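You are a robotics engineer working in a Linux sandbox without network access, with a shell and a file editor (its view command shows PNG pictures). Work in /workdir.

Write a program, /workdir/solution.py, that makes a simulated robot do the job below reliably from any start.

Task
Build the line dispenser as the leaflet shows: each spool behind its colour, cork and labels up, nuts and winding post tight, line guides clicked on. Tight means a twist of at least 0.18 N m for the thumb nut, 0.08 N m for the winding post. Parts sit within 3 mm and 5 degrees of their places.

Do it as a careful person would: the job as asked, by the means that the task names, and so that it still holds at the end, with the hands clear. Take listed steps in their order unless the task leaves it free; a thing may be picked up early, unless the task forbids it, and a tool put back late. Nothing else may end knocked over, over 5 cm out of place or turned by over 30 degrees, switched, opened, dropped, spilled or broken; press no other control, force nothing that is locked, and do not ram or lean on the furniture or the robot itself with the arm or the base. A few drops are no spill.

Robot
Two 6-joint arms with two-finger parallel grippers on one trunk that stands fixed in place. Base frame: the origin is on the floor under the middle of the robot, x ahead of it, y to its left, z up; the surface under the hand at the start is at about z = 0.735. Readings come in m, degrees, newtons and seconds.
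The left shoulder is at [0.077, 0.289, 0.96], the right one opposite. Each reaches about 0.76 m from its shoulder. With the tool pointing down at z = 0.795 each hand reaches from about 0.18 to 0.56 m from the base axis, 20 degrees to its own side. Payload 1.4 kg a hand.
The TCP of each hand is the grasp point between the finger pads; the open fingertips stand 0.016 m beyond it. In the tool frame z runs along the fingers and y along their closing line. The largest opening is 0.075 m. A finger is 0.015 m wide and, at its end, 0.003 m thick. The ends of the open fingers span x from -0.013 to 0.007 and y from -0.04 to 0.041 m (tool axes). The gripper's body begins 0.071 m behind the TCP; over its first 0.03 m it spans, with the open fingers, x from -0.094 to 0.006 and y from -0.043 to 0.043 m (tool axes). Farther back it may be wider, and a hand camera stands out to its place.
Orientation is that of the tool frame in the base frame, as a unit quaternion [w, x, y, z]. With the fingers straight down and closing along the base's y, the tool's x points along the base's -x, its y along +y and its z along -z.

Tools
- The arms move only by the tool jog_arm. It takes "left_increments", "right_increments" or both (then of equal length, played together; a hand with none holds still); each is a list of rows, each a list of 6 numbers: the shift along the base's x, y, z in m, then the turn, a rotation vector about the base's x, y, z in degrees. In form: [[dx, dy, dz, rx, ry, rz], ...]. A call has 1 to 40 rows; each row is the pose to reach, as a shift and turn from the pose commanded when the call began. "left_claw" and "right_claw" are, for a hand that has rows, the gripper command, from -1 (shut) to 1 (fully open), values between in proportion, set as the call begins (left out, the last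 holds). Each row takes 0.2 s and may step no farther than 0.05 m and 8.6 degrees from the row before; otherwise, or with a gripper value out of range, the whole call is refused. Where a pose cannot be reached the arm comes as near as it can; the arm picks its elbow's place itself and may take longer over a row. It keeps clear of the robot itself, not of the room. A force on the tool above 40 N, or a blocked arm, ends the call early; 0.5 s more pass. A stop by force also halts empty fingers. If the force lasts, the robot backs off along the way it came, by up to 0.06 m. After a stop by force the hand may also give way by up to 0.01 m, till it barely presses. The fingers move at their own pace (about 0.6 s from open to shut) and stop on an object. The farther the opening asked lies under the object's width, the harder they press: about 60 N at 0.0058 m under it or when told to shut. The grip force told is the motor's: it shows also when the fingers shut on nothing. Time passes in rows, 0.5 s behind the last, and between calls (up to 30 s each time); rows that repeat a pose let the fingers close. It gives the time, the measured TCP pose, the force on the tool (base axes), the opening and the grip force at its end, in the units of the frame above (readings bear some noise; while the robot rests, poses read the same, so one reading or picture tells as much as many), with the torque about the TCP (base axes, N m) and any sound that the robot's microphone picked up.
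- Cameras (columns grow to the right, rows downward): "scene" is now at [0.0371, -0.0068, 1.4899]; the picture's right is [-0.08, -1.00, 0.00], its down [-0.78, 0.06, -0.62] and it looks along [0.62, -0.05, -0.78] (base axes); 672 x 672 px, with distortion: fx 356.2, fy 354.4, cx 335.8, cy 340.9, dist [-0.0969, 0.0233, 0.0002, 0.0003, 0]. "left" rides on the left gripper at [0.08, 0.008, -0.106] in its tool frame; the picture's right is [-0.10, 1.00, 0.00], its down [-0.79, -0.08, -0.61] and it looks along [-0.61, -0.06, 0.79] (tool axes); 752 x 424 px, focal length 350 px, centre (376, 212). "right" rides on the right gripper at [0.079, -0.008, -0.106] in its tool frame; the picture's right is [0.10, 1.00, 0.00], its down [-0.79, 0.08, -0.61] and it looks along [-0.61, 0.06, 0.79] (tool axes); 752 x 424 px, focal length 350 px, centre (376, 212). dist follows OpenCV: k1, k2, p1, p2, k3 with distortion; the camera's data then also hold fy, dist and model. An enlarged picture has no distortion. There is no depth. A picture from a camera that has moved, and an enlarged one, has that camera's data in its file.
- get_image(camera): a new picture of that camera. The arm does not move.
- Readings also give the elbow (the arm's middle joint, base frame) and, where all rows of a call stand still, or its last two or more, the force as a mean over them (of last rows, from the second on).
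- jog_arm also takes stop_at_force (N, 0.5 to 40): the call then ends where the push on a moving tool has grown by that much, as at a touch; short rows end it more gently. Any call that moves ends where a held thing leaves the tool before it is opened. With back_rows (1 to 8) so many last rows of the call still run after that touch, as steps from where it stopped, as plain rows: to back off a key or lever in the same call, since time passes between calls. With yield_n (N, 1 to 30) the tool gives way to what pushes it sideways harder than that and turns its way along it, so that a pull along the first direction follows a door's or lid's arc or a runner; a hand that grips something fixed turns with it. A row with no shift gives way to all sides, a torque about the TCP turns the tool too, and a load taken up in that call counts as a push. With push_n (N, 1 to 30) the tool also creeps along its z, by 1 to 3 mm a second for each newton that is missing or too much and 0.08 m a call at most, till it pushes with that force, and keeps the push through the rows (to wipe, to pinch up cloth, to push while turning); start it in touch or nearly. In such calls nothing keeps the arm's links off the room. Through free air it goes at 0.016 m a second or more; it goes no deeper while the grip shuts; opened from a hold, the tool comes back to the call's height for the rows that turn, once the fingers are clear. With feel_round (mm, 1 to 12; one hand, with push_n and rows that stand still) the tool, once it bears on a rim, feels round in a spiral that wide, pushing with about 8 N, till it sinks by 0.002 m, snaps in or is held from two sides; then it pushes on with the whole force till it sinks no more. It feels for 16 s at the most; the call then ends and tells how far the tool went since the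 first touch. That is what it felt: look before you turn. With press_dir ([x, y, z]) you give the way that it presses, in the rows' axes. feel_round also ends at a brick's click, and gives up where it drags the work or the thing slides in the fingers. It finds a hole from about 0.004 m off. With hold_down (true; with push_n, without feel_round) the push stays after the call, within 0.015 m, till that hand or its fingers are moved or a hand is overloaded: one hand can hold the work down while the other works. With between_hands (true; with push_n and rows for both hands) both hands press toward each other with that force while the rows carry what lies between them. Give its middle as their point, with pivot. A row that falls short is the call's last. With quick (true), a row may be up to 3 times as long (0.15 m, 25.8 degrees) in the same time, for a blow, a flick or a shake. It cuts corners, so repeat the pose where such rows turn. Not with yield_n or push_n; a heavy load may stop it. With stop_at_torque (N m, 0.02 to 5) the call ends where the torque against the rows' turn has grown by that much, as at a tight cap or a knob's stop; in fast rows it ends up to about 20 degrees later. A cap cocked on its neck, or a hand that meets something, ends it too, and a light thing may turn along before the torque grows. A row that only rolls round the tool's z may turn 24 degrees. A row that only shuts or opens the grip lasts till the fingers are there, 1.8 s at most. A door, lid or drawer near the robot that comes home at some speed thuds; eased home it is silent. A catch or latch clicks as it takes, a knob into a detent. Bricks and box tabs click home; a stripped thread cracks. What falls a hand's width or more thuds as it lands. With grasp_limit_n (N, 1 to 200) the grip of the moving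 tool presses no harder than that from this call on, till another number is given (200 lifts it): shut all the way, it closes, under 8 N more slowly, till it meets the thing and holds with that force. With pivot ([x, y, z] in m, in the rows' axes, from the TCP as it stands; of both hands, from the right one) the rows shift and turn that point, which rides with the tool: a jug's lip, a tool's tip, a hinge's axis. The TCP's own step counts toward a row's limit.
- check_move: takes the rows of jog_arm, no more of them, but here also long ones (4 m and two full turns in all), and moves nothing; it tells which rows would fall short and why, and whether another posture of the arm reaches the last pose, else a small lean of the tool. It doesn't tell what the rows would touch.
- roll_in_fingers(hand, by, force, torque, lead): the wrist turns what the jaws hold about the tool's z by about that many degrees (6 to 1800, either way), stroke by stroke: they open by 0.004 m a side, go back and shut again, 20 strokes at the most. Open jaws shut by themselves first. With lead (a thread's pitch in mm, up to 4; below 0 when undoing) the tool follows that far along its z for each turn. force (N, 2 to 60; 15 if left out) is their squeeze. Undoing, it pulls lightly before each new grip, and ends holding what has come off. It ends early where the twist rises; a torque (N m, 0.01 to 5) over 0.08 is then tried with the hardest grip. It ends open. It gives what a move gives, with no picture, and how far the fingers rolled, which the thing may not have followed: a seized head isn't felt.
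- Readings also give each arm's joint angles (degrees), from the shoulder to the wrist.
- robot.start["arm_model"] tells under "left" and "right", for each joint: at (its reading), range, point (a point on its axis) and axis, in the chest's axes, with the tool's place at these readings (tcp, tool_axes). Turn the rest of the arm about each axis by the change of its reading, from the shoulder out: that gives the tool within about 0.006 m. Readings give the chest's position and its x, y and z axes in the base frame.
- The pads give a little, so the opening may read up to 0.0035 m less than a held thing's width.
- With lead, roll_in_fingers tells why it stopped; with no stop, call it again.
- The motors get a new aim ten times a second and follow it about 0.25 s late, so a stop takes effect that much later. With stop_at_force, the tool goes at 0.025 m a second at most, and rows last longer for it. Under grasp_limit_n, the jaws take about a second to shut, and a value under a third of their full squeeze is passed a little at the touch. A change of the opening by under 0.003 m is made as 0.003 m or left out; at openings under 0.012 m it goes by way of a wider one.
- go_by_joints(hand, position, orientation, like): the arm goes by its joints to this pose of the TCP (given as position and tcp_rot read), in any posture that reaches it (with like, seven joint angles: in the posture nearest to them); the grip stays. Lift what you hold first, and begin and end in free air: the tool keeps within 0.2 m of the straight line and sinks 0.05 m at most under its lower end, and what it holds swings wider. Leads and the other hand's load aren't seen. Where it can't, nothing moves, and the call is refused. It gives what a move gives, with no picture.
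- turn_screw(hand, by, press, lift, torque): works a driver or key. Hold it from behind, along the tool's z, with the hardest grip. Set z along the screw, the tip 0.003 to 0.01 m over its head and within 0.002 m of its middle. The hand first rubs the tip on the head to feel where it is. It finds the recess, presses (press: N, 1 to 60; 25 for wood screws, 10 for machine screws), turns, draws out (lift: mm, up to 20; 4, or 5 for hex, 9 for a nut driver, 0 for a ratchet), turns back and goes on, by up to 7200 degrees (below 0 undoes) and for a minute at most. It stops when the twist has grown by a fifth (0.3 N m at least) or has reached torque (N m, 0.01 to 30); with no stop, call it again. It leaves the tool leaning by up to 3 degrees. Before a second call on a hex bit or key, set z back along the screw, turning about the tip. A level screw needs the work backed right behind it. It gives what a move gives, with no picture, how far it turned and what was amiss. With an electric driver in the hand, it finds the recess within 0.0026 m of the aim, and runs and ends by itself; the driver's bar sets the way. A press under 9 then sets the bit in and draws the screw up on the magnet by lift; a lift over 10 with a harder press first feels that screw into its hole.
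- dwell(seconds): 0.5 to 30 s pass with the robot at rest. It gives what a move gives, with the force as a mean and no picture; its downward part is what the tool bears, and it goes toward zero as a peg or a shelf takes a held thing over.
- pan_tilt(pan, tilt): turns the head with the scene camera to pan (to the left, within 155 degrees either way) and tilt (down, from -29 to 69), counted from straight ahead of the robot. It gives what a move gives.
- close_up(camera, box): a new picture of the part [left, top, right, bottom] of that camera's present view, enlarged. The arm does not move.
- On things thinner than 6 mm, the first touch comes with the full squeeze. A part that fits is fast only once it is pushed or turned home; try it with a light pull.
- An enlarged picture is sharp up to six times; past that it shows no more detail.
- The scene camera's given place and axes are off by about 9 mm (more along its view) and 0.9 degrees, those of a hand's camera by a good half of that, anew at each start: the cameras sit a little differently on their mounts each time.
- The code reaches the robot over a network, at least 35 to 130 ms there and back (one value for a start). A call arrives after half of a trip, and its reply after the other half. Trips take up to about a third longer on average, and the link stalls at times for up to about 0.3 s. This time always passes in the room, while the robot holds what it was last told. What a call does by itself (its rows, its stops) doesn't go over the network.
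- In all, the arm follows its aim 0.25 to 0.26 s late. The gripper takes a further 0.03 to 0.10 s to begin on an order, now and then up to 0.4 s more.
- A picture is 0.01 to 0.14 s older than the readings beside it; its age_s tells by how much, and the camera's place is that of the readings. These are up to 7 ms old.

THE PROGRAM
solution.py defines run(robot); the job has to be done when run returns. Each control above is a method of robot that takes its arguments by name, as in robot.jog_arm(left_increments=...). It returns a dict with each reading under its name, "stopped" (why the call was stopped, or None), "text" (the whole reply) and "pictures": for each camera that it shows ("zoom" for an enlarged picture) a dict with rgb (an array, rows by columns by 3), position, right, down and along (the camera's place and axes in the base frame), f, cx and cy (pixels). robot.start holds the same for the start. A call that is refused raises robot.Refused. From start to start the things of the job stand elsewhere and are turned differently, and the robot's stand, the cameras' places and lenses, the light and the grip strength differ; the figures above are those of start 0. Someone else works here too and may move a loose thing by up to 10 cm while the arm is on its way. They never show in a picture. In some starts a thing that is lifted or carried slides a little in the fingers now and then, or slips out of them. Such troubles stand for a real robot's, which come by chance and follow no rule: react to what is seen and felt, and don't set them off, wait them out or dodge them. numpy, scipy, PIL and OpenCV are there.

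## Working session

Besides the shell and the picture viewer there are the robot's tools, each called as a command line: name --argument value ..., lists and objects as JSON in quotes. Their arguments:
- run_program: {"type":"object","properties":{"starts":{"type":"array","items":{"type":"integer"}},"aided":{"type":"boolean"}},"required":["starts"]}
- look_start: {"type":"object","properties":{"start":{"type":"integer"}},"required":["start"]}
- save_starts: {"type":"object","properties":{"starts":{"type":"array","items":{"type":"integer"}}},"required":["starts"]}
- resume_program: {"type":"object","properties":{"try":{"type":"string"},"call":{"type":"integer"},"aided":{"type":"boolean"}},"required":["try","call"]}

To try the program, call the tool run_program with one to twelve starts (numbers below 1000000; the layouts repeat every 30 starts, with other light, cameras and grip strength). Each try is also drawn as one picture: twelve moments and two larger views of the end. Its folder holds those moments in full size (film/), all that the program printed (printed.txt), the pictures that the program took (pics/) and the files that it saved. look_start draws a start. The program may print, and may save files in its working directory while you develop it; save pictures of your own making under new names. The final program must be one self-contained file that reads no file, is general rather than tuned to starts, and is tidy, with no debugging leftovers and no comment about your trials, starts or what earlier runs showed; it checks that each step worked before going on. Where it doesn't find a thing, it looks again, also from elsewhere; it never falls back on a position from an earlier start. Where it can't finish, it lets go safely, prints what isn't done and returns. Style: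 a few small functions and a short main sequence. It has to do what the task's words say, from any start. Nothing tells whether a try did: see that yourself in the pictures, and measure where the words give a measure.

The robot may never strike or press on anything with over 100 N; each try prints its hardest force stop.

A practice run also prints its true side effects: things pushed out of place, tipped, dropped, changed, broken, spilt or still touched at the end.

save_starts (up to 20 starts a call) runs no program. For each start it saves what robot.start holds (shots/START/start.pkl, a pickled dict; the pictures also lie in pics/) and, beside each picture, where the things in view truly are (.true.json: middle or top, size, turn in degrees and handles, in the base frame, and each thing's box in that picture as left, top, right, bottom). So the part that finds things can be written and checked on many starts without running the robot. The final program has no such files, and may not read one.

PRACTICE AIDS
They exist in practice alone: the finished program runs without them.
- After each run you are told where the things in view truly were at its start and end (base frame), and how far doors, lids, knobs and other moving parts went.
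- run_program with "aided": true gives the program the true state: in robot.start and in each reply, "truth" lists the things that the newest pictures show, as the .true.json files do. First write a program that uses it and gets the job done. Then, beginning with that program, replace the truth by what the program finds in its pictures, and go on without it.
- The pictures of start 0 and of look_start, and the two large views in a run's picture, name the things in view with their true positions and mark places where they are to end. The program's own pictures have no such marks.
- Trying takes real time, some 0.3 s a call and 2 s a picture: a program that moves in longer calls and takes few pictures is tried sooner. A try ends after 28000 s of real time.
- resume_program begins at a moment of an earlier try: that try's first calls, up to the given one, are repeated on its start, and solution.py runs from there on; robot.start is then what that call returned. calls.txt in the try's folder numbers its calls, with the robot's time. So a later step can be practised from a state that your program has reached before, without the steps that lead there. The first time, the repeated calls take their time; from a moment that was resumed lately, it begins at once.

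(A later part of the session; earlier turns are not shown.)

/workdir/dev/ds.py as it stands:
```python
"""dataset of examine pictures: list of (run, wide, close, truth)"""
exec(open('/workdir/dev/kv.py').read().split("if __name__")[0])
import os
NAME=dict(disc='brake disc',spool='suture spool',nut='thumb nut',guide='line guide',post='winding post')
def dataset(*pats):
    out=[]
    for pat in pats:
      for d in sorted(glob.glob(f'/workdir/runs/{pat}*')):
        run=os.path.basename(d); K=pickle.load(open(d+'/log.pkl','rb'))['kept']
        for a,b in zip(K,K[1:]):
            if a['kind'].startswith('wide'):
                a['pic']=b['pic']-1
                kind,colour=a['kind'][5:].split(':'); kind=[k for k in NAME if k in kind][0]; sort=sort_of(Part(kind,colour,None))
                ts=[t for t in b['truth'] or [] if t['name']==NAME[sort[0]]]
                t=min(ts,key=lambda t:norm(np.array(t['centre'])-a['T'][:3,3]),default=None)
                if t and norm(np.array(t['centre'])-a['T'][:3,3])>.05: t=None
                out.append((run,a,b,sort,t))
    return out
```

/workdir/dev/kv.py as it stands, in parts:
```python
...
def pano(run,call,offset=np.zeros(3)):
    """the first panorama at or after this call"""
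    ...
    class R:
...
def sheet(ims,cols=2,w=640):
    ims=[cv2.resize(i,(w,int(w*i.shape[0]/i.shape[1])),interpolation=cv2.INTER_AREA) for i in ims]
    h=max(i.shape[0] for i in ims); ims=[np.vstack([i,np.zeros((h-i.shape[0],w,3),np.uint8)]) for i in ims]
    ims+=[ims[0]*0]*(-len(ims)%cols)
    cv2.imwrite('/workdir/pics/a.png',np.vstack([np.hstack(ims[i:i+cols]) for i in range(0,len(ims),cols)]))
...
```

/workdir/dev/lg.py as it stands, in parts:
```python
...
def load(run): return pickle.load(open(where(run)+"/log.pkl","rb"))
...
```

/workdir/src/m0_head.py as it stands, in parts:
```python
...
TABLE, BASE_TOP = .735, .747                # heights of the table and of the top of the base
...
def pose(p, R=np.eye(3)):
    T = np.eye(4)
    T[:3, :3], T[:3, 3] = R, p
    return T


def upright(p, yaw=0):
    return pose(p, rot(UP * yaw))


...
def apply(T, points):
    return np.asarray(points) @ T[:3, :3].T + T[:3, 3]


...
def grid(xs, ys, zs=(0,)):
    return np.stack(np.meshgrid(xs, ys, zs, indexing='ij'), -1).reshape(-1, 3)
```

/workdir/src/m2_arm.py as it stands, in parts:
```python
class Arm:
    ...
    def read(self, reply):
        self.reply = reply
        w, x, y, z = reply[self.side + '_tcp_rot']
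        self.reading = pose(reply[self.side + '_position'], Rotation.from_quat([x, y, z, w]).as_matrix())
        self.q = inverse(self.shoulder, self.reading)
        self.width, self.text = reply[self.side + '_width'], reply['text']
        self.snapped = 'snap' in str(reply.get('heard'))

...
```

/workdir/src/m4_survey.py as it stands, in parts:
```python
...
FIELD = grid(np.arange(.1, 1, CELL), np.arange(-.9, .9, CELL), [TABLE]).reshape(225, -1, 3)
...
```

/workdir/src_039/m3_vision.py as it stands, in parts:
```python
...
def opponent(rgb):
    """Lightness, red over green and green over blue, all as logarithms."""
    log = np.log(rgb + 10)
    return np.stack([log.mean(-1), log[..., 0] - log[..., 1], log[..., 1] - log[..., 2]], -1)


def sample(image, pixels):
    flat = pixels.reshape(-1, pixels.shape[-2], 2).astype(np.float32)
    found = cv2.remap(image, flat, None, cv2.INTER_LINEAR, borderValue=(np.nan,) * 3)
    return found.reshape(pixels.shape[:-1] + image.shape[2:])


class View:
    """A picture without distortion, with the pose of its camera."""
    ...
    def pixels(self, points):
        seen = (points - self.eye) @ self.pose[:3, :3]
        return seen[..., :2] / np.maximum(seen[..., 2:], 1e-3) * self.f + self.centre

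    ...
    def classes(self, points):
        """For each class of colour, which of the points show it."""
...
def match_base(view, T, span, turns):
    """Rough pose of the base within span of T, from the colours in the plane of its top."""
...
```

```bash
cd /workdir/src; cat m7_main.py; cat dbg.py; cat mk.py
```

```text
# ---------------------------------------------------------------- the job

class Job:
    """The two arms, what they have found out, and what is known about the head camera's error."""

    def __init__(self, robot):
        self.robot, self.memory, self.offset = robot, Memory(), np.zeros(3)
        self.arms = [Arm(robot, side, shoulder) for side, shoulder in zip(('left', 'right'), SHOULDERS)]
        self.arms[0].other, self.arms[1].other = self.arms[::-1]
        self.unready, self.right_edge = list(self.arms), 0
        robot.pan_tilt(pan=0, tilt=58)

    def park(self):
        """Swings both arms out of the view; the right one stays over the table, clear of what is beside it."""
        swing = np.degrees(np.arcsin(np.clip((-self.right_edge - .32) / .27, 0, .87)))
        for arm, azimuth, radius in zip(self.arms, (60, -swing), (.26, .22)):
            T = pose(arm.shoulder + rot(UP * azimuth) @ [radius, 0, -.01], facing(azimuth))
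            if norm((arm.aim - arm.corrected(T, -1))[:3]) > .05:
                try:
                    arm.travel(T, CRUISE + .02, opening=.075)
                except Miss:                # the other arm may be in its way
                    arm.other.go(raised(arm.other.hand, .1))
                    arm.aim_anew()
                    raise

    def survey(self, whim=0):
        self.park()
        wanted = [sort_of(home) for home in homes()[len(self.memory.mounted):]]
        scene = Scene(panorama(self.robot, pose(self.offset)), wanted, self.memory, whim)
        self.right_edge = min(self.right_edge, scene.right_edge)
        note('SCENE', self.right_edge, scene.base[:2, 3] * 1e3, heading(scene.base[:3, 0]), len(scene.parts), 'of', len(wanted), 'offset', self.offset * 1e3, clock(self.robot))  #D
        return scene

    def make(self, move, scene):
        """Makes a move and learns from it how far off the survey was."""
        note('MOVE', move.skill.__name__, move.details[0].side, *describe(move))  #D
        arm, *details = move.details
        moved = details[:1] if move.skill in (mount, shift_part, turn_up, rake) else []
        for part in moved:
            self.memory.forget(part)
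        arm.sag = np.clip(arm.sag, -.008, .008)         # more than this holds only for a stretched arm
        try:
            arm.aim_anew()
            self.offset += move.skill(arm, scene, *details) / 2
        except Miss:
            self.memory.suspect += moved
            back_out(arm, scene)
            raise

    def next_move(self, scene, home, unsure, misses):
        def by_nearest_arm(T, skill, *details):
            return Move(0, skill, (min(self.arms, key=lambda arm: arm.radius(T)), *details), [], None)

        if self.unready:
            return Move(0, get_ready, [self.unready.pop(0)], [], None)
        if unsure:
            return by_nearest_arm(scene.base @ home.pose, inspect, home)
        if home.kind in TIGHT and self.is_on(home):
            return plan_hauling(self.arms, scene) or by_nearest_arm(scene.base @ home.pose, tighten, home)
        for lead in scene.leads:
            return by_nearest_arm(lead.pose, examine, lead)
        if sort_of(home) not in map(sort_of, scene.parts):
            places = [scene.base] + [pose([x, y, TABLE]) for x in (.33, .58) for y in (.3, -.3, 0)]
            return by_nearest_arm(places[misses % 7], search, home, places[misses % 7])
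        return plan(self.arms, scene, home)

    def is_on(self, home):
        return any(part[:2] == home[:2] for part in self.memory.mounted)

    def finish(self, home):
        """Works until this part is mounted and, if it is to be, tight. Returns what stood in the way."""
        misses, unsure = [], False
        for _ in range(90):
            try:
                mark(self)  #D
                scene = self.survey(min(3, len(misses) / 2))
                move = self.next_move(scene, home, unsure, len(misses))
                unsure = move.skill is mount
                self.make(move, scene)
                unsure = False
                if move.skill is tighten or home.kind not in TIGHT and self.is_on(home):
                    return None
            except (Miss, self.robot.Refused) as miss:
                note('MISS', miss)  #D
                misses.append(miss)
                if len(misses) == 20:
                    break
                if len(misses) % 3 == 0:
                    self.memory.reconsider()
        return misses[-1] if misses else 'it takes too many moves'


def run(robot):
    job, steps = Job(robot), homes()
    for done, home in enumerate(steps):
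        trouble = job.finish(home)
        if trouble:
            print(f'Stopped: {trouble}. Not done:', ', '.join(f'{p.colour} {p.kind}'.strip() for p in steps[done:]))
            break
    else:
        print('The line dispenser is built.')
    with suppress(Miss, robot.Refused):
        job.park()

# ---- development only ----
import pickle as _pk, traceback as _tb
np.set_printoptions(precision=2, suppress=True, linewidth=200)
_NAME=dict(disc='brake disc',spool='suture spool',nut='thumb nut',guide='line guide',post='winding post')
_KEPT=[]; _R=[]; _F=open('notes.txt','w')
def note(*a): print(*[round(float(x),4 if abs(x)<.08 else 2) if isinstance(x,(float,np.floating)) else x for x in a],flush=True,file=_F)
def clock(r): return f't={r.time} call={r.n} pics={r.pics}'
def keep(view,kind,guess,T,n): _KEPT.append(dict(pic=_R[0].pics,call=_R[0].n,pose=view.pose,f=view.f,centre=view.centre,kind=kind,guess=guess,T=T,n=n,truth=_R[0].truth))
def describe(m):
    out=[]
    for d in m.details[1:]:
        if isinstance(d,Part): out+=[d.kind,d.colour,d.pose[:2,3]*1e3,round(float(heading(d.pose[:3,0])))]
        elif isinstance(d,np.ndarray) and d.shape==(4,4): out+=['tilt',round(np.degrees(np.arccos(-d[2,2])))] if d[2,2]<0 else ['to',d[:2,3]*1e3]
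        else: out.append(d)
    return out
def truth(arm,kind,T,fresh=False,rel=None):
    r=_R[0]; kind=FALLS[kind].kind if kind in FALLS else kind
    if not r.aided: return ''
    if fresh: arm.look()
    ts=[t for t in r.truth or [] if t['name']==_NAME[kind]]
    if not ts: return 'T none'
    t=min(ts,key=lambda t:norm(np.array(t['centre'])-T[:3,3])); b=[x for x in r.truth if x['name']=='dispenser base']
    if rel is not None and b:
        B=upright([*b[0]['centre'][:2],BASE_TOP],b[0]['yaw']); c=apply(inv(B),t['centre'])-UP*KINDS[kind].height/2
        return f"T-est {(c-rel[:3,3])*1e3} tilt {t['tilt']} yaw {wrap(t['yaw']-b[0]['yaw'],180)}"
    return f"T {t['centre']} tilt {t['tilt']}"
class _Rec:
    def __init__(s,robot):
        s.r=robot; s.start=robot.start; s.Refused=robot.Refused; s.n=globals().get('CALL0',0); s.pics=0; s.time=0; s.truth=robot.start.get('truth'); s.aided=s.truth is not None; s.log=[]
    def __getattr__(s,name):
        f=getattr(s.r,name)
        def g(**kw):
            s.n+=1
            try: res=f(**kw)
            except s.Refused as e: note('REFUSED',name,str(e)[:300]); s.n-=1; raise
            s.pics+=len(res.get('pictures') or {}); s.time=res.get('time',s.time)
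            if res.get('pictures'): s.truth=res.get('truth')
            for l in res['text'].split('\n'):
                if 'heard' in l or 'out of reach' in l or (l.startswith('stopped') and 'torque grew' not in l): note('  !!',s.n,l[:200])
            s.log.append((s.n,name,{k:v for k,v in kw.items() if 'increments' not in k},{k:v for k,v in res.items() if k not in('pictures','text')},{c:{k:v for k,v in p.items() if k!='rgb'} for c,p in (res.get('pictures') or {}).items()}))
            return res
        return g
_MARKS={}
def mark(job):
    r=_R[0]; arms=[{k:(v if k!='camera' else dict(v.__dict__,rgb=np.zeros((424,752,0)))) for k,v in a.__dict__.items() if k not in('robot','other')} for a in job.arms]
    d={k:v for k,v in job.__dict__.items() if k not in('robot','arms','unready','memory')}
    _MARKS[r.n]=_pk.dumps(dict(arms=arms,job=d,memory={k:[tuple(p) for p in v] for k,v in job.memory.__dict__.items() if k!='orderly'},unready=len(job.unready))); note('---- mark',r.n)
_run=run
def run(robot):
    global Job,homes
    r=_Rec(robot); _R.append(r)
    try:
        if 'STATE' not in globals(): return _run(r)
        S=_pk.loads(STATE); job=Job.__new__(Job); job.__dict__.update(S['job']); job.robot=r; job.arms=[]
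        for d in S['arms']:
            a=Arm.__new__(Arm); a.__dict__.update(d); a.robot=r; a.camera=View.__new__(View); a.camera.__dict__.update(d['camera']); job.arms.append(a)
        job.memory=Memory(); job.memory.__dict__.update({k:[Part(*p) for p in v] for k,v in S.get('memory',dict(mounted=S.get('mounted'))).items()}); job.unready=job.arms[2-S['unready']:]; job.arms[0].other,job.arms[1].other=job.arms[::-1]
        if 'experiment' in globals(): return experiment(job)
        for home in homes()[len(job.memory.mounted):][:globals().get('STEPS',99)]:
            t=job.finish(home)
            if t: print('Stopped',t); break
        job.park()
    finally:
        note('END',clock(r)); _pk.dump(dict(log=r.log,kept=_KEPT,marks=_MARKS),open('log.pkl','wb'))
"""mk.py final | dev [RUN CALL [STEPS]] [x=experiment.py]"""
import sys,re,pickle,glob,py_compile
src=''.join(open(f).read() for f in sorted(glob.glob('/workdir/src/m[0-9]_*.py')))
args=[a for a in sys.argv[2:] if '=' not in a]
if sys.argv[1]=='final': src=''.join(l for l in src.splitlines(True) if not l.rstrip().endswith('#D'))
else:
    src+=open('/workdir/src/dbg.py').read()
    if args:
        run=sorted(glob.glob(f'/workdir/runs/{args[0]}*'))[0]
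        src+=f"STATE={pickle.load(open(run+'/log.pkl','rb'))['marks'][int(args[1])]!r}\nCALL0={int(args[1])}\n"
        if len(args)>2: src+=f'STEPS={args[2]}\n'
    for a in sys.argv[2:]:
        if a.startswith('x='): src+=open(a[2:]).read()
open('/workdir/solution.py','w').write(src); py_compile.compile('/workdir/solution.py',doraise=True); print(len(src.splitlines()),'lines')
```

```bash
cd /workdir/dev; cat > t.py <<'E'
exec(open('/workdir/dev/ds.py').read())
v,tr=pano('041_start362',1)
print(v.rgb.shape)
t=opponent(cv2.GaussianBlur(v.rgb,(0,0),1))
print(np.median(t[::4,::4].reshape(-1,3),0), (t-v.tint)[0,0])
b=[x for x in tr if x['name']=='dispenser base'][0]; print(b)
B=upright([*b['centre'][:2],BASE_TOP],b['yaw'])
print(np.median(sample(v.tint,v.pixels(apply(B,grid(np.linspace(-.1,.1,20),np.linspace(-.01,.05,5))))),0))
print(match_base(v,pose([.48,0,BASE_TOP]),.36,range(0,360,4)))
c=v.classes(FIELD)
im=np.hstack([np.uint8(c[k])[::-1,::-1]*255 for k in ('table','pale')]); im2=np.hstack([np.uint8(c[k])[::-1,::-1]*255 for k in ('blue','yellow')])
sheet([v.rgb[...,::-1].astype(np.uint8),cv2.cvtColor(np.vstack([im,im2]),cv2.COLOR_GRAY2BGR)],1,1000)
E
python t.py
```

```text
(672, 1244, 3)
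[ 4.98 -0.13 -0.13] [ 5.01 -0.13 -0.15]
{'name': 'dispenser base', 'centre': [0.465, 0.144, 0.769], 'size': [0.28, 0.13, 0.068], 'yaw': -178.0, 'tilt': 0, 'foot_top_z': [0.735, 0.803]}
[0.38 0.05 0.08]
(0.0046331994235515594, array([[ 0.03,  1.  ,  0.  ,  0.78],
       [-1.  ,  0.03,  0.  ,  0.22],
       [ 0.  ,  0.  ,  1.  ,  0.75],
       [ 0.  ,  0.  ,  0.  ,  1.  ]]))
```

View /workdir/pics/a.png

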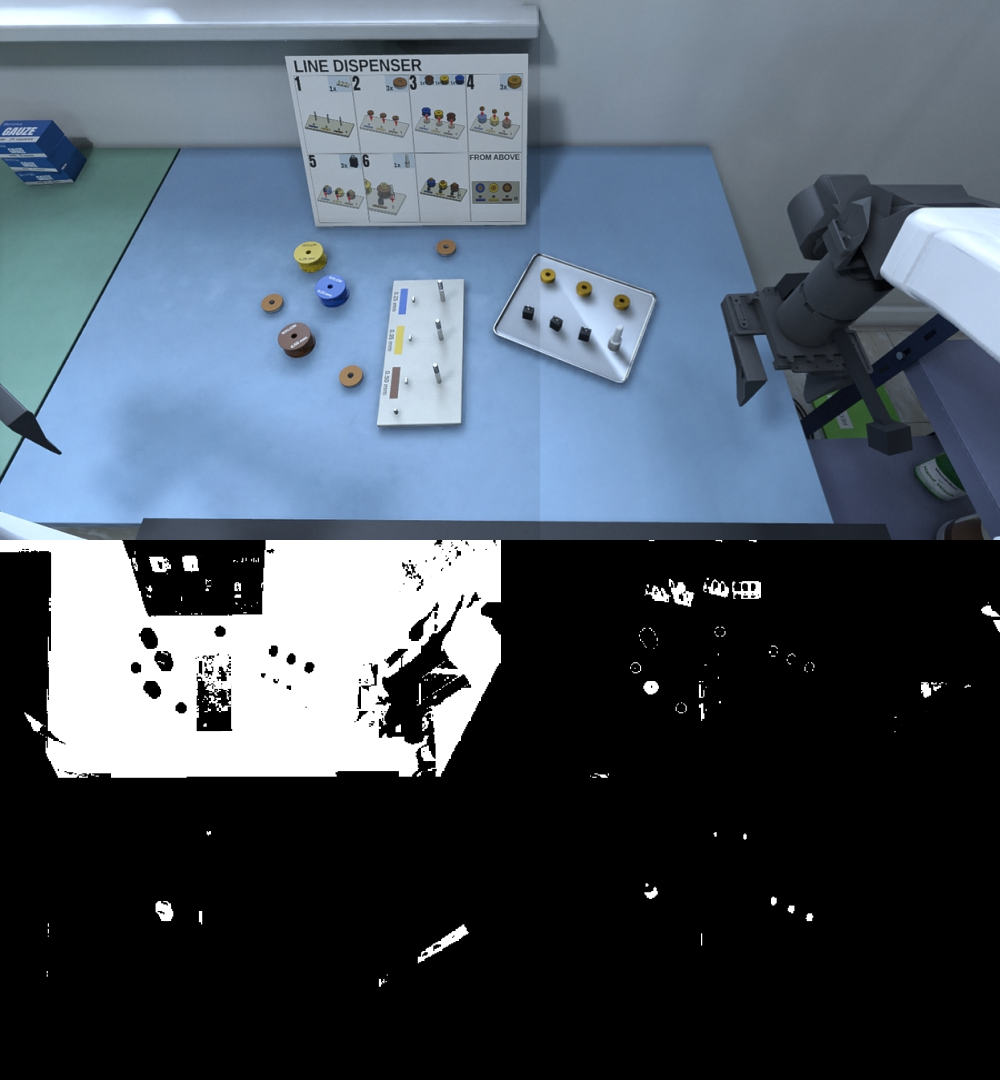

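```bash
cd /workdir; ls shots | wc -l; ls shots | tr '\n' ' '; ls shots/0 shots/0/pics 2>/dev/null | head -20; ls runs | wc -l; du -sh runs; df -h /workdir | tail -1; cat runs/041_start362/pics/000_scene.json; cat runs/041_start362/pics/000_left.json; cat dev/lg.py
```

```text
30
0 1 10 11 12 13 14 15 16 17 18 19 2 20 21 22 23 24 25 26 27 28 29 3 4 5 6 7 8 9 shots/0:
pics
start.pkl

shots/0/pics:
000_left.json
000_left.png
000_left.true.json
000_right.json
000_right.png
000_right.true.json
000_scene.json
000_scene.png
000_scene.true.json
127
12G	runs
/dev/vda        252G   14G   68G  17% /
{"position": [0.0243, 0.0153, 1.4775], "right": [0.2121, -0.9772, 0.0], "down": [-0.8531, -0.1852, -0.4878], "along": [0.4767, 0.1035, -0.873], "f": 328.7, "cx": 335.8, "cy": 340.9, "fy": 327.1, "dist": [-0.0969, 0.0233, 0.0002, 0.0003, 0], "model": "radial", "age_s": 0.043}{"position": [0.208, 0.57, 1.0643], "right": [0.0892, 0.996, 0.0118], "down": [0.7866, -0.0777, 0.6126], "along": [0.6109, -0.0454, -0.7903], "f": 349.8, "cx": 376.0, "cy": 212.0, "age_s": 0.028}import pickle,numpy as np,glob,sys
np.set_printoptions(precision=2,suppress=True,linewidth=200)
exec(''.join(l for f in sorted(glob.glob('/workdir/src/m[0-9]_*.py')) for l in open(f) if not l.rstrip().endswith('#D')))
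def load(run): return pickle.load(open(where(run)+"/log.pkl","rb"))
def where(run): return f"/workdir/runs/{run}" if glob.glob(f"/workdir/runs/{run}") else sorted(glob.glob(f"/workdir/runs/{run}*"))[0]
def reading(res,side):
    w,x,y,z=res[side+'_tcp_rot']; return pose(res[side+'_position'],Rotation.from_quat([x,y,z,w]).as_matrix())
def arm_of(L,mark,i):
    a=Arm.__new__(Arm); a.__dict__.update(pickle.loads(L['marks'][mark])['arms'][i]); c=View.__new__(View); c.__dict__.update(a.camera); a.camera=c; return a
def _old():
    a=Arm.__new__(Arm); a.__dict__.update(pickle.loads(L['marks'][mark])['arms'][i]); return a
```

```bash
cd /workdir/src; cat m1_kin.py m2_arm.py
```

```text
# ---------------------------------------------------------------- the arm

SHOULDERS = np.array([[.06, .3, .96], [.06, -.3, .96]])       # left, right
# Each joint: its axis, and its place in the frame of the joint before it.
JOINT_AXES = np.eye(3)[[2, 1, 1, 1, 0, 2]]
JOINT_PLACES = np.array([[0, 0, 0], [.02, 0, 0], [0, 0, .264], [-.06, 0, .245], [0, 0, .074], [0, 0, 0]])
TCP = np.array([.044, 0, .1663])
LOWEST = np.array([-110, -80, 33, -84, -80, -112])
HIGHEST = np.array([110, 112, 168, 78, 80, 112])
STIFFNESS = np.radians([80, 80, 80, 10, 10, 10])        # N m per degree
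FRICTION = np.array([.33, 1.35, .8, .6, .68, .55])      # degrees by which a joint trails its aim
RUN_UP = np.array([1.5, 4.5, 3.5, 2.8, 2.2, 2.2])       # degrees that take up this slack for certain


def forward(shoulder, q):
    """Pose of the TCP and its Jacobian at the joint angles q."""
    p, R, places, axes = shoulder, np.eye(3), [], []
    for axis, place, angle in zip(JOINT_AXES, JOINT_PLACES, q):
        p, R = p + R @ place, R @ rot(axis * angle)
        places.append(p)
        axes.append(R @ axis)
    p = p + R @ TCP
    return pose(p, R), np.vstack([np.cross(axes, p - places).T, np.transpose(axes)])


def inverse(shoulder, T):
    """Joint angles for a pose of the TCP; the elbow is nearly straight where it is too far."""
    wrist = apply(T, -TCP) - shoulder
    turn = heading(wrist)
    R = rot(-UP * turn) @ T[:3, :3]
    pitch = np.arctan2(R[0, 2], R[2, 2]) % (2 * np.pi)
    x, z = np.array([norm(wrist[:2]) - JOINT_PLACES[1, 0], wrist[2]]) \
        - JOINT_PLACES[4, 2] * np.array([np.sin(pitch), np.cos(pitch)])
    upper, fore = norm(JOINT_PLACES[2:4], axis=1)
    bend = np.arccos(np.clip((x * x + z * z - upper ** 2 - fore ** 2) / (2 * upper * fore), -1, .985))
    lift = np.arctan2(x, z) - np.arctan2(fore * np.sin(bend), upper + fore * np.cos(bend))
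    bend -= np.arctan2(JOINT_PLACES[3, 0], JOINT_PLACES[3, 2])
    return np.r_[turn, np.degrees([lift, bend, pitch - lift - bend, -np.arcsin(R[1, 2]),
                                   np.arctan2(R[1, 0], R[1, 1])])]


class Arm:
    """One arm, with what its camera has shown about the errors of its readings.

    reading: the TCP as the motors tell it. aim: as commanded. hand: as it is believed to be.
    load: the part that it carries, with the pose that this had on the table. held: its pose in the tool frame.
    """

    def __init__(self, robot, side, shoulder):
        self.robot, self.side, self.shoulder = robot, side, shoulder
        self.lean, self.lean_doubt, self.sag, self.camera_error = np.zeros(3), .1, 0., np.eye(4)
        self.lag, self.astray, self.load, self.held = FRICTION.copy(), False, None, None
        self.read(robot.start)
        self.camera = View(robot.start['pictures'][side], inv(self.reading))      # in the tool frame
        self.aim_anew()

    def read(self, reply):
        self.reply = reply
        w, x, y, z = reply[self.side + '_tcp_rot']
        self.reading = pose(reply[self.side + '_position'], Rotation.from_quat([x, y, z, w]).as_matrix())
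        self.q = inverse(self.shoulder, self.reading)
        self.width, self.text = reply[self.side + '_width'], reply['text']
        self.snapped = 'snap' in str(reply.get('heard'))

    def azimuth(self, T):
        return heading(T[:3, 3] - self.shoulder)

    def radius(self, T):
        return norm(T[:2, 3] - self.shoulder[:2])

    def corrected(self, T, sign=1):
        """The true pose for a reading; with sign -1, the reading for a true pose."""
        pivot = T @ pose([-TCP[0], 0, 0])
        R = rot(sign * rot(UP * self.azimuth(pivot)) @ self.lean) @ T[:3, :3]
        return pose(pivot[:3, 3] + sign * self.sag * UP + TCP[0] * R[:, 0], R)

    @property
    def hand(self):
        return self.corrected(self.reading)

    def level(self, T, height, lean=False):
        """Learns from a thing seen at T that truly stands level at this height; returns its pose."""
        held, before = inv(self.hand) @ T, (self.lean, self.sag)
        if lean:
            self.lean = self.lean + rot(-UP * self.azimuth(self.hand)) @ np.degrees(np.cross(T[:3, 2], UP))
        self.sag += height - (self.hand @ held)[2, 3]
        if abs(self.sag) > .035 or norm(self.lean) > 10:
            self.lean, self.sag = before
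            raise Miss('the picture does not agree with the readings')
        T = self.hand @ held
        return upright(T[:3, 3], heading(T[:3, 0]))

    def joints(self, T):
        return inverse(self.shoulder, self.corrected(T, -1))

    def slack(self, T):
        """How far the joint that is nearest to the end of its range stays from it, with the hand at T."""
        q = self.joints(T)
        return min(np.min(q - LOWEST), np.min(HIGHEST - q))

    def nearest(self, T):
        """The pose T, with the fingers tilted outward as far as it takes to reach it."""
        for tilt in range(0, 45, 3):
            tilted = pose(T[:3, 3], rot(rot(UP * self.azimuth(T)) @ [0, -tilt, 0]) @ T[:3, :3])
            if self.slack(tilted) > 0:
                return tilted
        return T

    def look(self, closely_at=None):
        """A view through the hand's camera, or an enlarged one round a point in the tool frame."""
        if closely_at is None:
            picture = self.robot.get_image(camera=self.side)['pictures'][self.side]
        else:
            middle = np.clip(self.camera.pixels(closely_at), 100, np.array(self.camera.rgb.shape[1::-1]) - 100)
            box = np.int32(np.r_[middle - 100, middle + 100]).tolist()
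            picture = self.robot.close_up(camera=self.side, box=box)['pictures']['zoom']
        return View(picture, self.hand @ self.camera_error @ inv(self.reading))

    def play(self, poses, opening=None, **options):
        """Runs through these aims. Returns whether that ended early at a twist or by feel, as was asked."""
        if opening is not None:
            options[self.side + '_claw'] = float(np.clip(opening / .0375 - 1, -1, 1))
        for first in range(0, len(poses), 40):
            rows = poses[first:first + 40]
            options[self.side + '_increments'] = [
                np.r_[T[:3, 3] - self.aim[:3, 3], rvec(T[:3, :3] @ self.aim[:3, :3].T)].tolist() for T in rows]
            self.read(self.robot.jog_arm(**options))
            self.aim = rows[-1]
            if self.reply['stopped'] or 'out of reach' in self.text or 'feel_round' in options:
                self.aim, self.astray = self.reading, True
                if 'left the tool' in self.text:
                    self.load = None
                    raise Miss('it has slipped out of the fingers')
                if 'torque grew' in self.text or 'feel_round' in options:
                    return True
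                raise Miss(self.reply['stopped'] or 'a pose is out of reach')
        return False

    def aim_anew(self):
        """Makes the present pose the commanded one, which is known only roughly after a stop of either arm."""
        present = [list(self.reply[self.side + key]) for key in ('_position', '_tcp_rot', '_joint angles')]
        self.aim, self.astray = self.reading, False
        self.read(self.robot.go_by_joints(hand=self.side, **dict(zip(('position', 'orientation', 'like'), present))))

    def route(self, start, q, step=.035):
        """Aims that lead from the pose start to the joint angles q, evenly in height."""
        q0, end = inverse(self.shoulder, start), forward(self.shoulder, q)[0]
        slip = start[:3, 3] - forward(self.shoulder, q0)[0][:3, 3]

        def at(t):
            T = pose(slip * (1 - t)) @ forward(self.shoulder, q0 + (q - q0) * t)[0]
            return raised(T, start[2, 3] * (1 - t) + end[2, 3] * t - T[2, 3])

        probes = [at(t) for t in np.linspace(0, 1, 7)]
        moves = [inv(a) @ b for a, b in zip(probes, probes[1:])]
        rows = int(6 * max(max(norm(T[:3, 3]) / step, norm(rvec(T[:3, :3])) / 7.5) for T in moves)) + 1
        return [at(t) for t in np.arange(1, rows + 1) / rows]

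    def go(self, *goals, opening=None):
        poses = [self.aim]
        for T in goals:
            poses += self.route(poses[-1], np.clip(self.joints(self.nearest(T)), LOWEST - 3, HIGHEST + 2))
        self.play(poses[1:] + poses[-1:], opening)

    def travel(self, T, height=CRUISE, opening=None):
        """Goes up, and then over to the place above T."""
        self.go(*(raised(P, max(0, height - P[2, 3])) for P in (self.hand, T)), opening=opening)

    def shift(self, d, step=.008):
        rows = int(norm(d) / step) + 1
        self.play([pose(d * min(1, k / rows)) @ self.aim for k in range(1, rows + 2)])

    def downward(self, T):
        """Joint angles at T, and the way that each joint turns as the hand comes down there."""
        q = self.joints(T)
        way = np.where(q >= self.joints(raised(T, .01)), 1, -1)
        way[[0, 4, 5]] = 1
        return q, way

    def settle(self, T):
        """Comes to T exactly: every joint arrives from a known side and is aimed past it by its lag."""
        q, way = self.downward(T)
        aim = q + way * self.lag
        run_up = [forward(self.shoulder, aim - way * RUN_UP * t)[0] for t in (1, .72, .5, .34, .22, .12, .05, 0, 0)]
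        self.play(self.route(self.aim, aim - way * RUN_UP, .025) + run_up)
        self.lag += (np.clip(way * (aim - self.q), -FRICTION, 3 * FRICTION) - self.lag) / 2

    def creep(self, T):
        """Goes the short way to T, with every joint that has to turn aimed past its place by its lag."""
        q = self.joints(T)
        poses = self.route(self.aim, q + np.tanh((q - self.q) / .2) * self.lag, .008)
        self.play(poses + poses[-1:])

    def flex(self, q, force):
        """By how much the joints have to be aimed farther for the hand to push with this force."""
        return force @ forward(self.shoulder, q)[1][:3] / STIFFNESS

    def press(self, T, force):
        """Pushes straight down at T."""
        q, way = self.downward(T)
        poses = self.route(self.aim, q + way * self.lag + self.flex(q, -UP * force), .005)
        self.play(poses + poses[-1:])

    def glide(self, d, push=np.zeros(3), step=.01):
        """Moves straight by d from where the hand truly is, allowing for friction and for a push."""
        aims = []
        for t in np.linspace(0, 1, int(norm(d) / step) + 2):
            q = inverse(self.shoulder, pose(d * t) @ self.reading)
            rates = np.linalg.solve(forward(self.shoulder, q)[1], np.r_[unit(d), 0, 0, 0])
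            aims.append(q + np.tanh(2 * rates) * FRICTION + self.flex(q, push))
        self.play(self.route(self.aim, aims[0], .015) + [forward(self.shoulder, q)[0] for q in aims[1:]])

    def roll(self, angle, pace, sink=0, **options):
        """Turns the hand about the line of its fingers, clockwise as seen from above."""
        rows = int(abs(angle) / pace) + 1
        return self.play([raised(self.aim, -sink * min(1, 3 * t)) @ upright(0, angle * t)
                          for t in np.arange(1, rows + 1) / rows], **options)

    def shut(self, force):
        self.play([self.aim], 0, grasp_limit_n=force)

    def feel_in(self, force, spiral):
        """Presses down, feeling round for the hole in a spiral of so many mm."""
        self.play([self.aim], push_n=force, feel_round=spiral, press_dir=[0, 0, -1])

    def let_go(self, spare, rise):
        """Takes all strain off what is held, opens by so much and rises."""
        self.load = None
        self.play(self.route(self.aim, self.q, .015))
        self.play([self.aim], self.width + spare)
        start = self.hand
        straight = next((h for h in (.035, .02) if self.slack(raised(start, h)) > -2), .01)
        self.glide(UP * min(rise, straight), step=.015)
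        if rise > straight + .005:
            self.go(raised(start, rise))
        if self.astray:
            self.aim_anew()
```

```bash
cd /workdir/dev; cat > c1.py <<'E'
exec(open('/workdir/dev/ds.py').read())
import json
from multiprocessing import Pool
def one(d):
    run=os.path.basename(d)
    try:
        L=load(run); 
        if not L['log'] or L['log'][0][0]>1: return
        v,tr=pano(run,1)
    except Exception as e: return
    t=opponent(cv2.GaussianBlur(v.rgb,(0,0),1))
    P=grid(np.arange(.25,.6,.01),np.arange(-.35,.35,.01),[TABLE])
    tab=np.nanmedian(sample(t,v.pixels(P)),0); used=(t-v.tint)[0,0]
    s,B=match_base(v,pose([.48,0,BASE_TOP]),.36,range(0,360,4))
    base=np.median(sample(t,v.pixels(apply(B,grid(np.linspace(-.1,.1,20),np.linspace(-.01,.05,5))))),0)
    out=f'{run} tab {tab} used-tab {used-tab} base-tab {base-tab} score {s:.4f}'
    for side in 'left','right':
        j=json.load(open(d+f'/pics/000_{side}.json')); j['rgb']=cv2.imread(d+f'/pics/000_{side}.png')[...,::-1]; h=View(j)
        t=opponent(cv2.GaussianBlur(h.rgb,(0,0),1)); S=sample(t,h.pixels(P)); S=S[np.isfinite(S[:,0])]
        out+=f' {side[0]} {len(S)} {np.median(S,0) if len(S) else 0}'
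    return int(run.split('start')[1]),out
with Pool(4) as p: R=dict(r for r in p.map(one,sorted(glob.glob('/workdir/runs/0[2-4]*'))) if r)
for k in sorted(R): print(R[k])
E
nproc; OMP_NUM_THREADS=1 python c1.py 2>&1 | cut -c1-200
```

```text
2
032_start0 tab [ 5.16 -0.07 -0.11] used-tab [-0.04 -0.01 -0.  ] base-tab [0.17 0.16 0.19] score 0.0217 l 2159 [ 5.02 -0.09 -0.12] r 1291 [ 5.41 -0.11 -0.06]
038_start1 tab [ 5.   -0.05 -0.13] used-tab [-0.04 -0.01 -0.01] base-tab [0.22 0.16 0.18] score 0.0246 l 1451 [ 5.   -0.12 -0.15] r 1373 [ 5.07 -0.11 -0.13]
033_start2 tab [ 5.06 -0.1  -0.13] used-tab [-0.05 -0.01 -0.01] base-tab [0.23 0.15 0.17] score 0.0222 l 805 [ 5.06 -0.11 -0.14] r 1361 [ 5.15 -0.11 -0.13]
033_start3 tab [ 5.11 -0.15 -0.15] used-tab [-0.05 -0.01 -0.  ] base-tab [0.2  0.17 0.18] score 0.0211 l 1274 [ 4.96 -0.14 -0.16] r 1771 [ 5.04 -0.12 -0.13]
037_start4 tab [ 5.32 -0.09 -0.09] used-tab [-0.23 -0.03 -0.03] base-tab [0.02 0.14 0.15] score 0.0229 l 1473 [ 5.45 -0.09 -0.07] r 1916 [ 5.39 -0.09 -0.09]
032_start5 tab [ 5.1  -0.08 -0.11] used-tab [-0.12 -0.03 -0.02] base-tab [0.31 0.16 0.19] score 0.0253 l 1291 [ 5.29 -0.1  -0.12] r 1253 [ 5.06 -0.13 -0.13]
032_start6 tab [ 5.13 -0.11 -0.12] used-tab [-0.07 -0.01 -0.  ] base-tab [0.22 0.15 0.17] score 0.0205 l 2194 [ 5.2  -0.11 -0.11] r 2155 [ 5.24 -0.1  -0.11]
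038_start7 tab [ 5.22 -0.15 -0.17] used-tab [-0.08 -0.    0.  ] base-tab [0.23 0.16 0.17] score 0.0224 l 1369 [ 5.25 -0.14 -0.16] r 1327 [ 5.27 -0.12 -0.13]
038_start8 tab [ 5.2  -0.08 -0.06] used-tab [-0.03 -0.   -0.  ] base-tab [0.23 0.15 0.18] score 0.0242 l 1962 [ 5.15 -0.07 -0.07] r 1409 [ 5.2  -0.13 -0.1 ]
033_start9 tab [ 5.11 -0.12 -0.11] used-tab [-0.07 -0.01 -0.01] base-tab [0.19 0.12 0.12] score 0.0203 l 2244 [ 5.18 -0.11 -0.11] r 2141 [ 5.08 -0.12 -0.09]
032_start11 tab [ 5.05 -0.1  -0.15] used-tab [-0.06 -0.01  0.  ] base-tab [0.19 0.15 0.15] score 0.0192 l 1310 [ 5.24 -0.11 -0.15] r 1399 [ 5.27 -0.09 -0.15]
038_start12 tab [ 4.99 -0.15 -0.13] used-tab [-0.01 -0.01 -0.01] base-tab [0.33 0.13 0.12] score 0.0212 l 1973 [ 5.1  -0.18 -0.17] r 1401 [ 5.09 -0.13 -0.12]
032_start13 tab [ 5.46 -0.11 -0.1 ] used-tab [-0.13 -0.    0.  ] base-tab [0.1  0.11 0.15] score 0.0211 l 1527 [ 5.21 -0.12 -0.12] r 876 [ 5.29 -0.1  -0.1 ]
038_start14 tab [ 5.12 -0.09 -0.11] used-tab [ 0.01 -0.01 -0.02] base-tab [0.26 0.13 0.13] score 0.0215 l 1844 [ 5.12 -0.03 -0.08] r 1371 [ 5.23 -0.13 -0.13]
037_start15 tab [ 5.14 -0.05 -0.1 ] used-tab [-0.07 -0.03 -0.03] base-tab [0.26 0.14 0.17] score 0.0202 l 848 [ 5.27 -0.08 -0.12] r 1324 [ 5.   -0.06 -0.09]
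037_start16 tab [ 5.21 -0.12 -0.16] used-tab [-0.07 -0.01 -0.  ] base-tab [0.17 0.16 0.17] score 0.0196 l 1321 [ 5.18 -0.13 -0.15] r 1454 [ 5.18 -0.11 -0.15]
038_start17 tab [ 5.15 -0.13 -0.17] used-tab [-0.06 -0.01 -0.  ] base-tab [0.2  0.16 0.18] score 0.0226 l 2283 [ 5.07 -0.13 -0.19] r 2410 [ 5.22 -0.13 -0.18]
033_start18 tab [ 5.39 -0.11 -0.14] used-tab [-0.09 -0.01 -0.01] base-tab [0.12 0.14 0.16] score 0.0200 l 1367 [ 5.37 -0.16 -0.15] r 1430 [ 5.44 -0.13 -0.13]
038_start19 tab [ 5.26 -0.19 -0.16] used-tab [-0.1  0.   0. ] base-tab [0.16 0.15 0.16] score 0.0187 l 1249 [ 5.4  -0.18 -0.13] r 1234 [ 5.2  -0.04 -0.05]
033_start20 tab [ 5.17 -0.11 -0.13] used-tab [-0.02 -0.   -0.  ] base-tab [-0.02  0.11  0.12] score 0.0193 l 1241 [ 5.31 -0.13 -0.13] r 1279 [ 5.42 -0.07 -0.09]
038_start21 tab [ 5.29 -0.11 -0.14] used-tab [-0.07 -0.    0.  ] base-tab [0.22 0.14 0.15] score 0.0198 l 2207 [ 5.23 -0.12 -0.14] r 1318 [ 5.4  -0.13 -0.16]
032_start22 tab [ 5.08 -0.18 -0.18] used-tab [-0.04 -0.   -0.  ] base-tab [0.23 0.17 0.18] score 0.0208 l 1197 [ 5.05 -0.08 -0.08] r 1460 [ 5.12 -0.12 -0.15]
038_start23 tab [ 5.11 -0.11 -0.1 ] used-tab [-0.05 -0.   -0.  ] base-tab [0.18 0.16 0.18] score 0.0225 l 1850 [ 5.12 -0.17 -0.13] r 1482 [ 5.09 -0.06 -0.06]
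038_start24 tab [ 4.97 -0.11 -0.11] used-tab [-0.12 -0.01 -0.01] base-tab [0.43 0.16 0.19] score 0.0225 l 1361 [ 5.25 -0.09 -0.12] r 1449 [ 4.8  -0.09 -0.11]
033_start29 tab [ 5.31 -0.16 -0.18] used-tab [-0.12  0.    0.  ] base-tab [0.14 0.16 0.17] score 0.0195 l 2109 [ 5.15 -0.15 -0.16] r 1822 [ 5.05 -0.13 -0.16]
039_start300 tab [ 5.2  -0.1  -0.16] used-tab [-0.02 -0.01  0.  ] base-tab [0.18 0.15 0.17] score 0.0186 l 2113 [ 5.17 -0.06 -0.11] r 861 [ 5.28 -0.1  -0.09]
039_start302 tab [ 5.07 -0.19 -0.18] used-tab [-0.09 -0.   -0.  ] base-tab [0.22 0.16 0.17] score 0.0212 l 2228 [ 5.19 -0.18 -0.19] r 1349 [ 5.1  -0.17 -0.16]
039_start303 tab [ 5.21 -0.12 -0.14] used-tab [-0.08 -0.01 -0.  ] base-tab [0.21 0.14 0.15] score 0.0196 l 2133 [ 5.4  -0.11 -0.09] r 2253 [ 5.42 -0.15 -0.12]
039_start305 tab [ 5.23 -0.06 -0.15] used-tab [-0.05 -0.   -0.  ] base-tab [0.21 0.15 0.18] score 0.0236 l 1303 [ 5.2  -0.12 -0.16] r 878 [ 5.31 -0.11 -0.18]
039_start309 tab [ 5.19 -0.1  -0.13] used-tab [-0.07 -0.01 -0.  ] base-tab [0.2  0.15 0.17] score 0.0230 l 2235 [ 5.13 -0.12 -0.15] r 1454 [ 5.08 -0.06 -0.11]
039_start310 tab [ 5.01 -0.13 -0.12] used-tab [-0.05 -0.   -0.  ] base-tab [0.24 0.16 0.18] score 0.0211 l 2166 [ 4.99 -0.13 -0.12] r 1240 [ 5.07 -0.13 -0.12]
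039_start311 tab [ 5.13 -0.12 -0.15] used-tab [-0.05 -0.01 -0.  ] base-tab [0.19 0.17 0.19] score 0.0217 l 1392 [ 5.18 -0.12 -0.14] r 1354 [ 5.14 -0.14 -0.17]
039_start316 tab [ 5.36 -0.11 -0.12] used-tab [-0.07 -0.01 -0.01] base-tab [0.06 0.14 0.16] score 0.0216 l 1794 [ 5.41 -0.06 -0.09] r 1295 [ 5.43 -0.05 -0.09]
040_start318 tab [ 5.24 -0.12 -0.19] used-tab [-0.09 -0.01 -0.  ] base-tab [0.15 0.16 0.18] score 0.0229 l 1457 [ 5.31 -0.11 -0.2 ] r 1685 [ 5.2  -0.13 -0.18]
040_start320 tab [ 5.17 -0.08 -0.1 ] used-tab [-0.05 -0.   -0.  ] base-tab [0.18 0.16 0.19] score 0.0209 l 1242 [ 5.25 -0.03 -0.09] r 1288 [ 5.33 -0.12 -0.13]
040_start322 tab [ 5.11 -0.09 -0.12] used-tab [-0.06 -0.02 -0.01] base-tab [0.28 0.14 0.17] score 0.0229 l 1490 [ 5.12 -0.06 -0.08] r 1444 [ 5.12 -0.1  -0.14]
040_start325 tab [ 5.17 -0.12 -0.14] used-tab [-0.06 -0.01 -0.  ] base-tab [0.23 0.16 0.17] score 0.0220 l 2319 [ 4.95 -0.11 -0.1 ] r 1355 [ 5.23 -0.14 -0.15]
040_start326 tab [ 5.28 -0.11 -0.15] used-tab [-0.09 -0.    0.  ] base-tab [0.19 0.15 0.17] score 0.0222 l 1760 [ 5.3  -0.12 -0.14] r 1376 [ 5.15 -0.09 -0.1 ]
040_start327 tab [ 5.27 -0.12 -0.12] used-tab [-0.04 -0.   -0.  ] base-tab [0.19 0.16 0.18] score 0.0261 l 2304 [ 5.32 -0.16 -0.13] r 1338 [ 5.29 -0.13 -0.12]
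040_start329 tab [ 5.19 -0.08 -0.1 ] used-tab [-0.06 -0.   -0.  ] base-tab [0.12 0.16 0.19] score 0.0210 l 2198 [ 5.07 -0.11 -0.13] r 2163 [ 4.95 -0.12 -0.12]
040_start334 tab [ 5.42 -0.09 -0.08] used-tab [-0.04 -0.01 -0.01] base-tab [0.15 0.09 0.09] score 0.0226 l 1462 [ 5.24 -0.18 -0.15] r 1789 [ 5.38 -0.06 -0.04]
040_start336 tab [ 4.99 -0.15 -0.18] used-tab [-0.06 -0.   -0.01] base-tab [0.22 0.16 0.17] score 0.0221 l 2162 [ 5.03 -0.14 -0.2 ] r 2252 [ 5.02 -0.14 -0.16]
040_start343 tab [ 5.41 -0.05 -0.08] used-tab [-0.13 -0.02 -0.03] base-tab [0.12 0.09 0.13] score 0.0195 l 1450 [ 5.42 -0.09 -0.08] r 1466 [ 5.56 -0.   -0.  ]
040_start358 tab [ 5.17 -0.13 -0.14] used-tab [-0.03 -0.   -0.  ] base-tab [0.19 0.17 0.19] score 0.0207 l 2205 [ 5.05 -0.16 -0.16] r 1326 [ 5.14 -0.03 -0.09]
041_start361 tab [ 5.06 -0.14 -0.18] used-tab [-0.06 -0.01 -0.01] base-tab [0.24 0.16 0.17] score 0.0234 l 1848 [ 5.01 -0.13 -0.18] r 2178 [ 5.03 -0.12 -0.18]
041_start362 tab [ 5.17 -0.23 -0.23] used-tab [-0.16  0.1   0.08] base-tab [-0.1   0.16  0.18] score 0.0046 l 814 [ 5.23 -0.18 -0.19] r 1327 [ 5.19 -0.15 -0.18]
041_start363 tab [ 4.98 -0.15 -0.15] used-tab [-0.07 -0.01 -0.  ] base-tab [0.22 0.16 0.18] score 0.0217 l 842 [ 5.08 -0.15 -0.15] r 1759 [ 5.23 -0.12 -0.14]
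041_start365 tab [ 5.15 -0.08 -0.14] used-tab [-0.07 -0.01 -0.  ] base-tab [0.21 0.15 0.18] score 0.0224 l 1255 [ 5.19 -0.04 -0.05] r 1279 [ 5.23 -0.1  -0.15]
041_start369 tab [ 5.19 -0.14 -0.1 ] used-tab [-0.08 -0.01 -0.  ] base-tab [0.19 0.15 0.17] score 0.0217 l 1769 [ 5.16 -0.14 -0.16] r 1454 [ 5.24 -0.02 -0.09]
041_start370 tab [ 4.94 -0.1  -0.13] used-tab [-0.07 -0.   -0.  ] base-tab [0.24 0.16 0.18] score 0.0207 l 1423 [ 5.09 -0.07 -0.12] r 851 [ 5.09 -0.12 -0.15]
041_start371 tab [ 5.3  -0.1  -0.09] used-tab [-0.04 -0.01 -0.01] base-tab [0.19 0.13 0.15] score 0.0208 l 1442 [ 5.36 -0.12 -0.11] r 1283 [ 5.46 -0.1  -0.08]
041_start375 tab [ 5.09 -0.11 -0.16] used-tab [-0.02 -0.01 -0.01] base-tab [0.23 0.15 0.17] score 0.0220 l 1759 [ 5.18 -0.09 -0.14] r 1332 [ 5.03 -0.09 -0.12]
041_start376 tab [ 5.02 -0.17 -0.17] used-tab [-0.04 -0.    0.  ] base-tab [0.19 0.15 0.17] score 0.0187 l 841 [ 5.07 -0.15 -0.17] r 1272 [ 5.22 -0.12 -0.15]
041_start378 tab [ 5.4  -0.14 -0.14] used-tab [-0.08  0.    0.  ] base-tab [0.15 0.15 0.17] score 0.0237 l 1357 [ 5.28 -0.14 -0.14] r 1453 [ 5.18 -0.13 -0.12]
041_start380 tab [ 5.13 -0.21 -0.21] used-tab [-0.06  0.01  0.01] base-tab [0.16 0.16 0.19] score 0.0207 l 1241 [ 5.15 -0.13 -0.16] r 1268 [ 5.42 -0.18 -0.13]
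```

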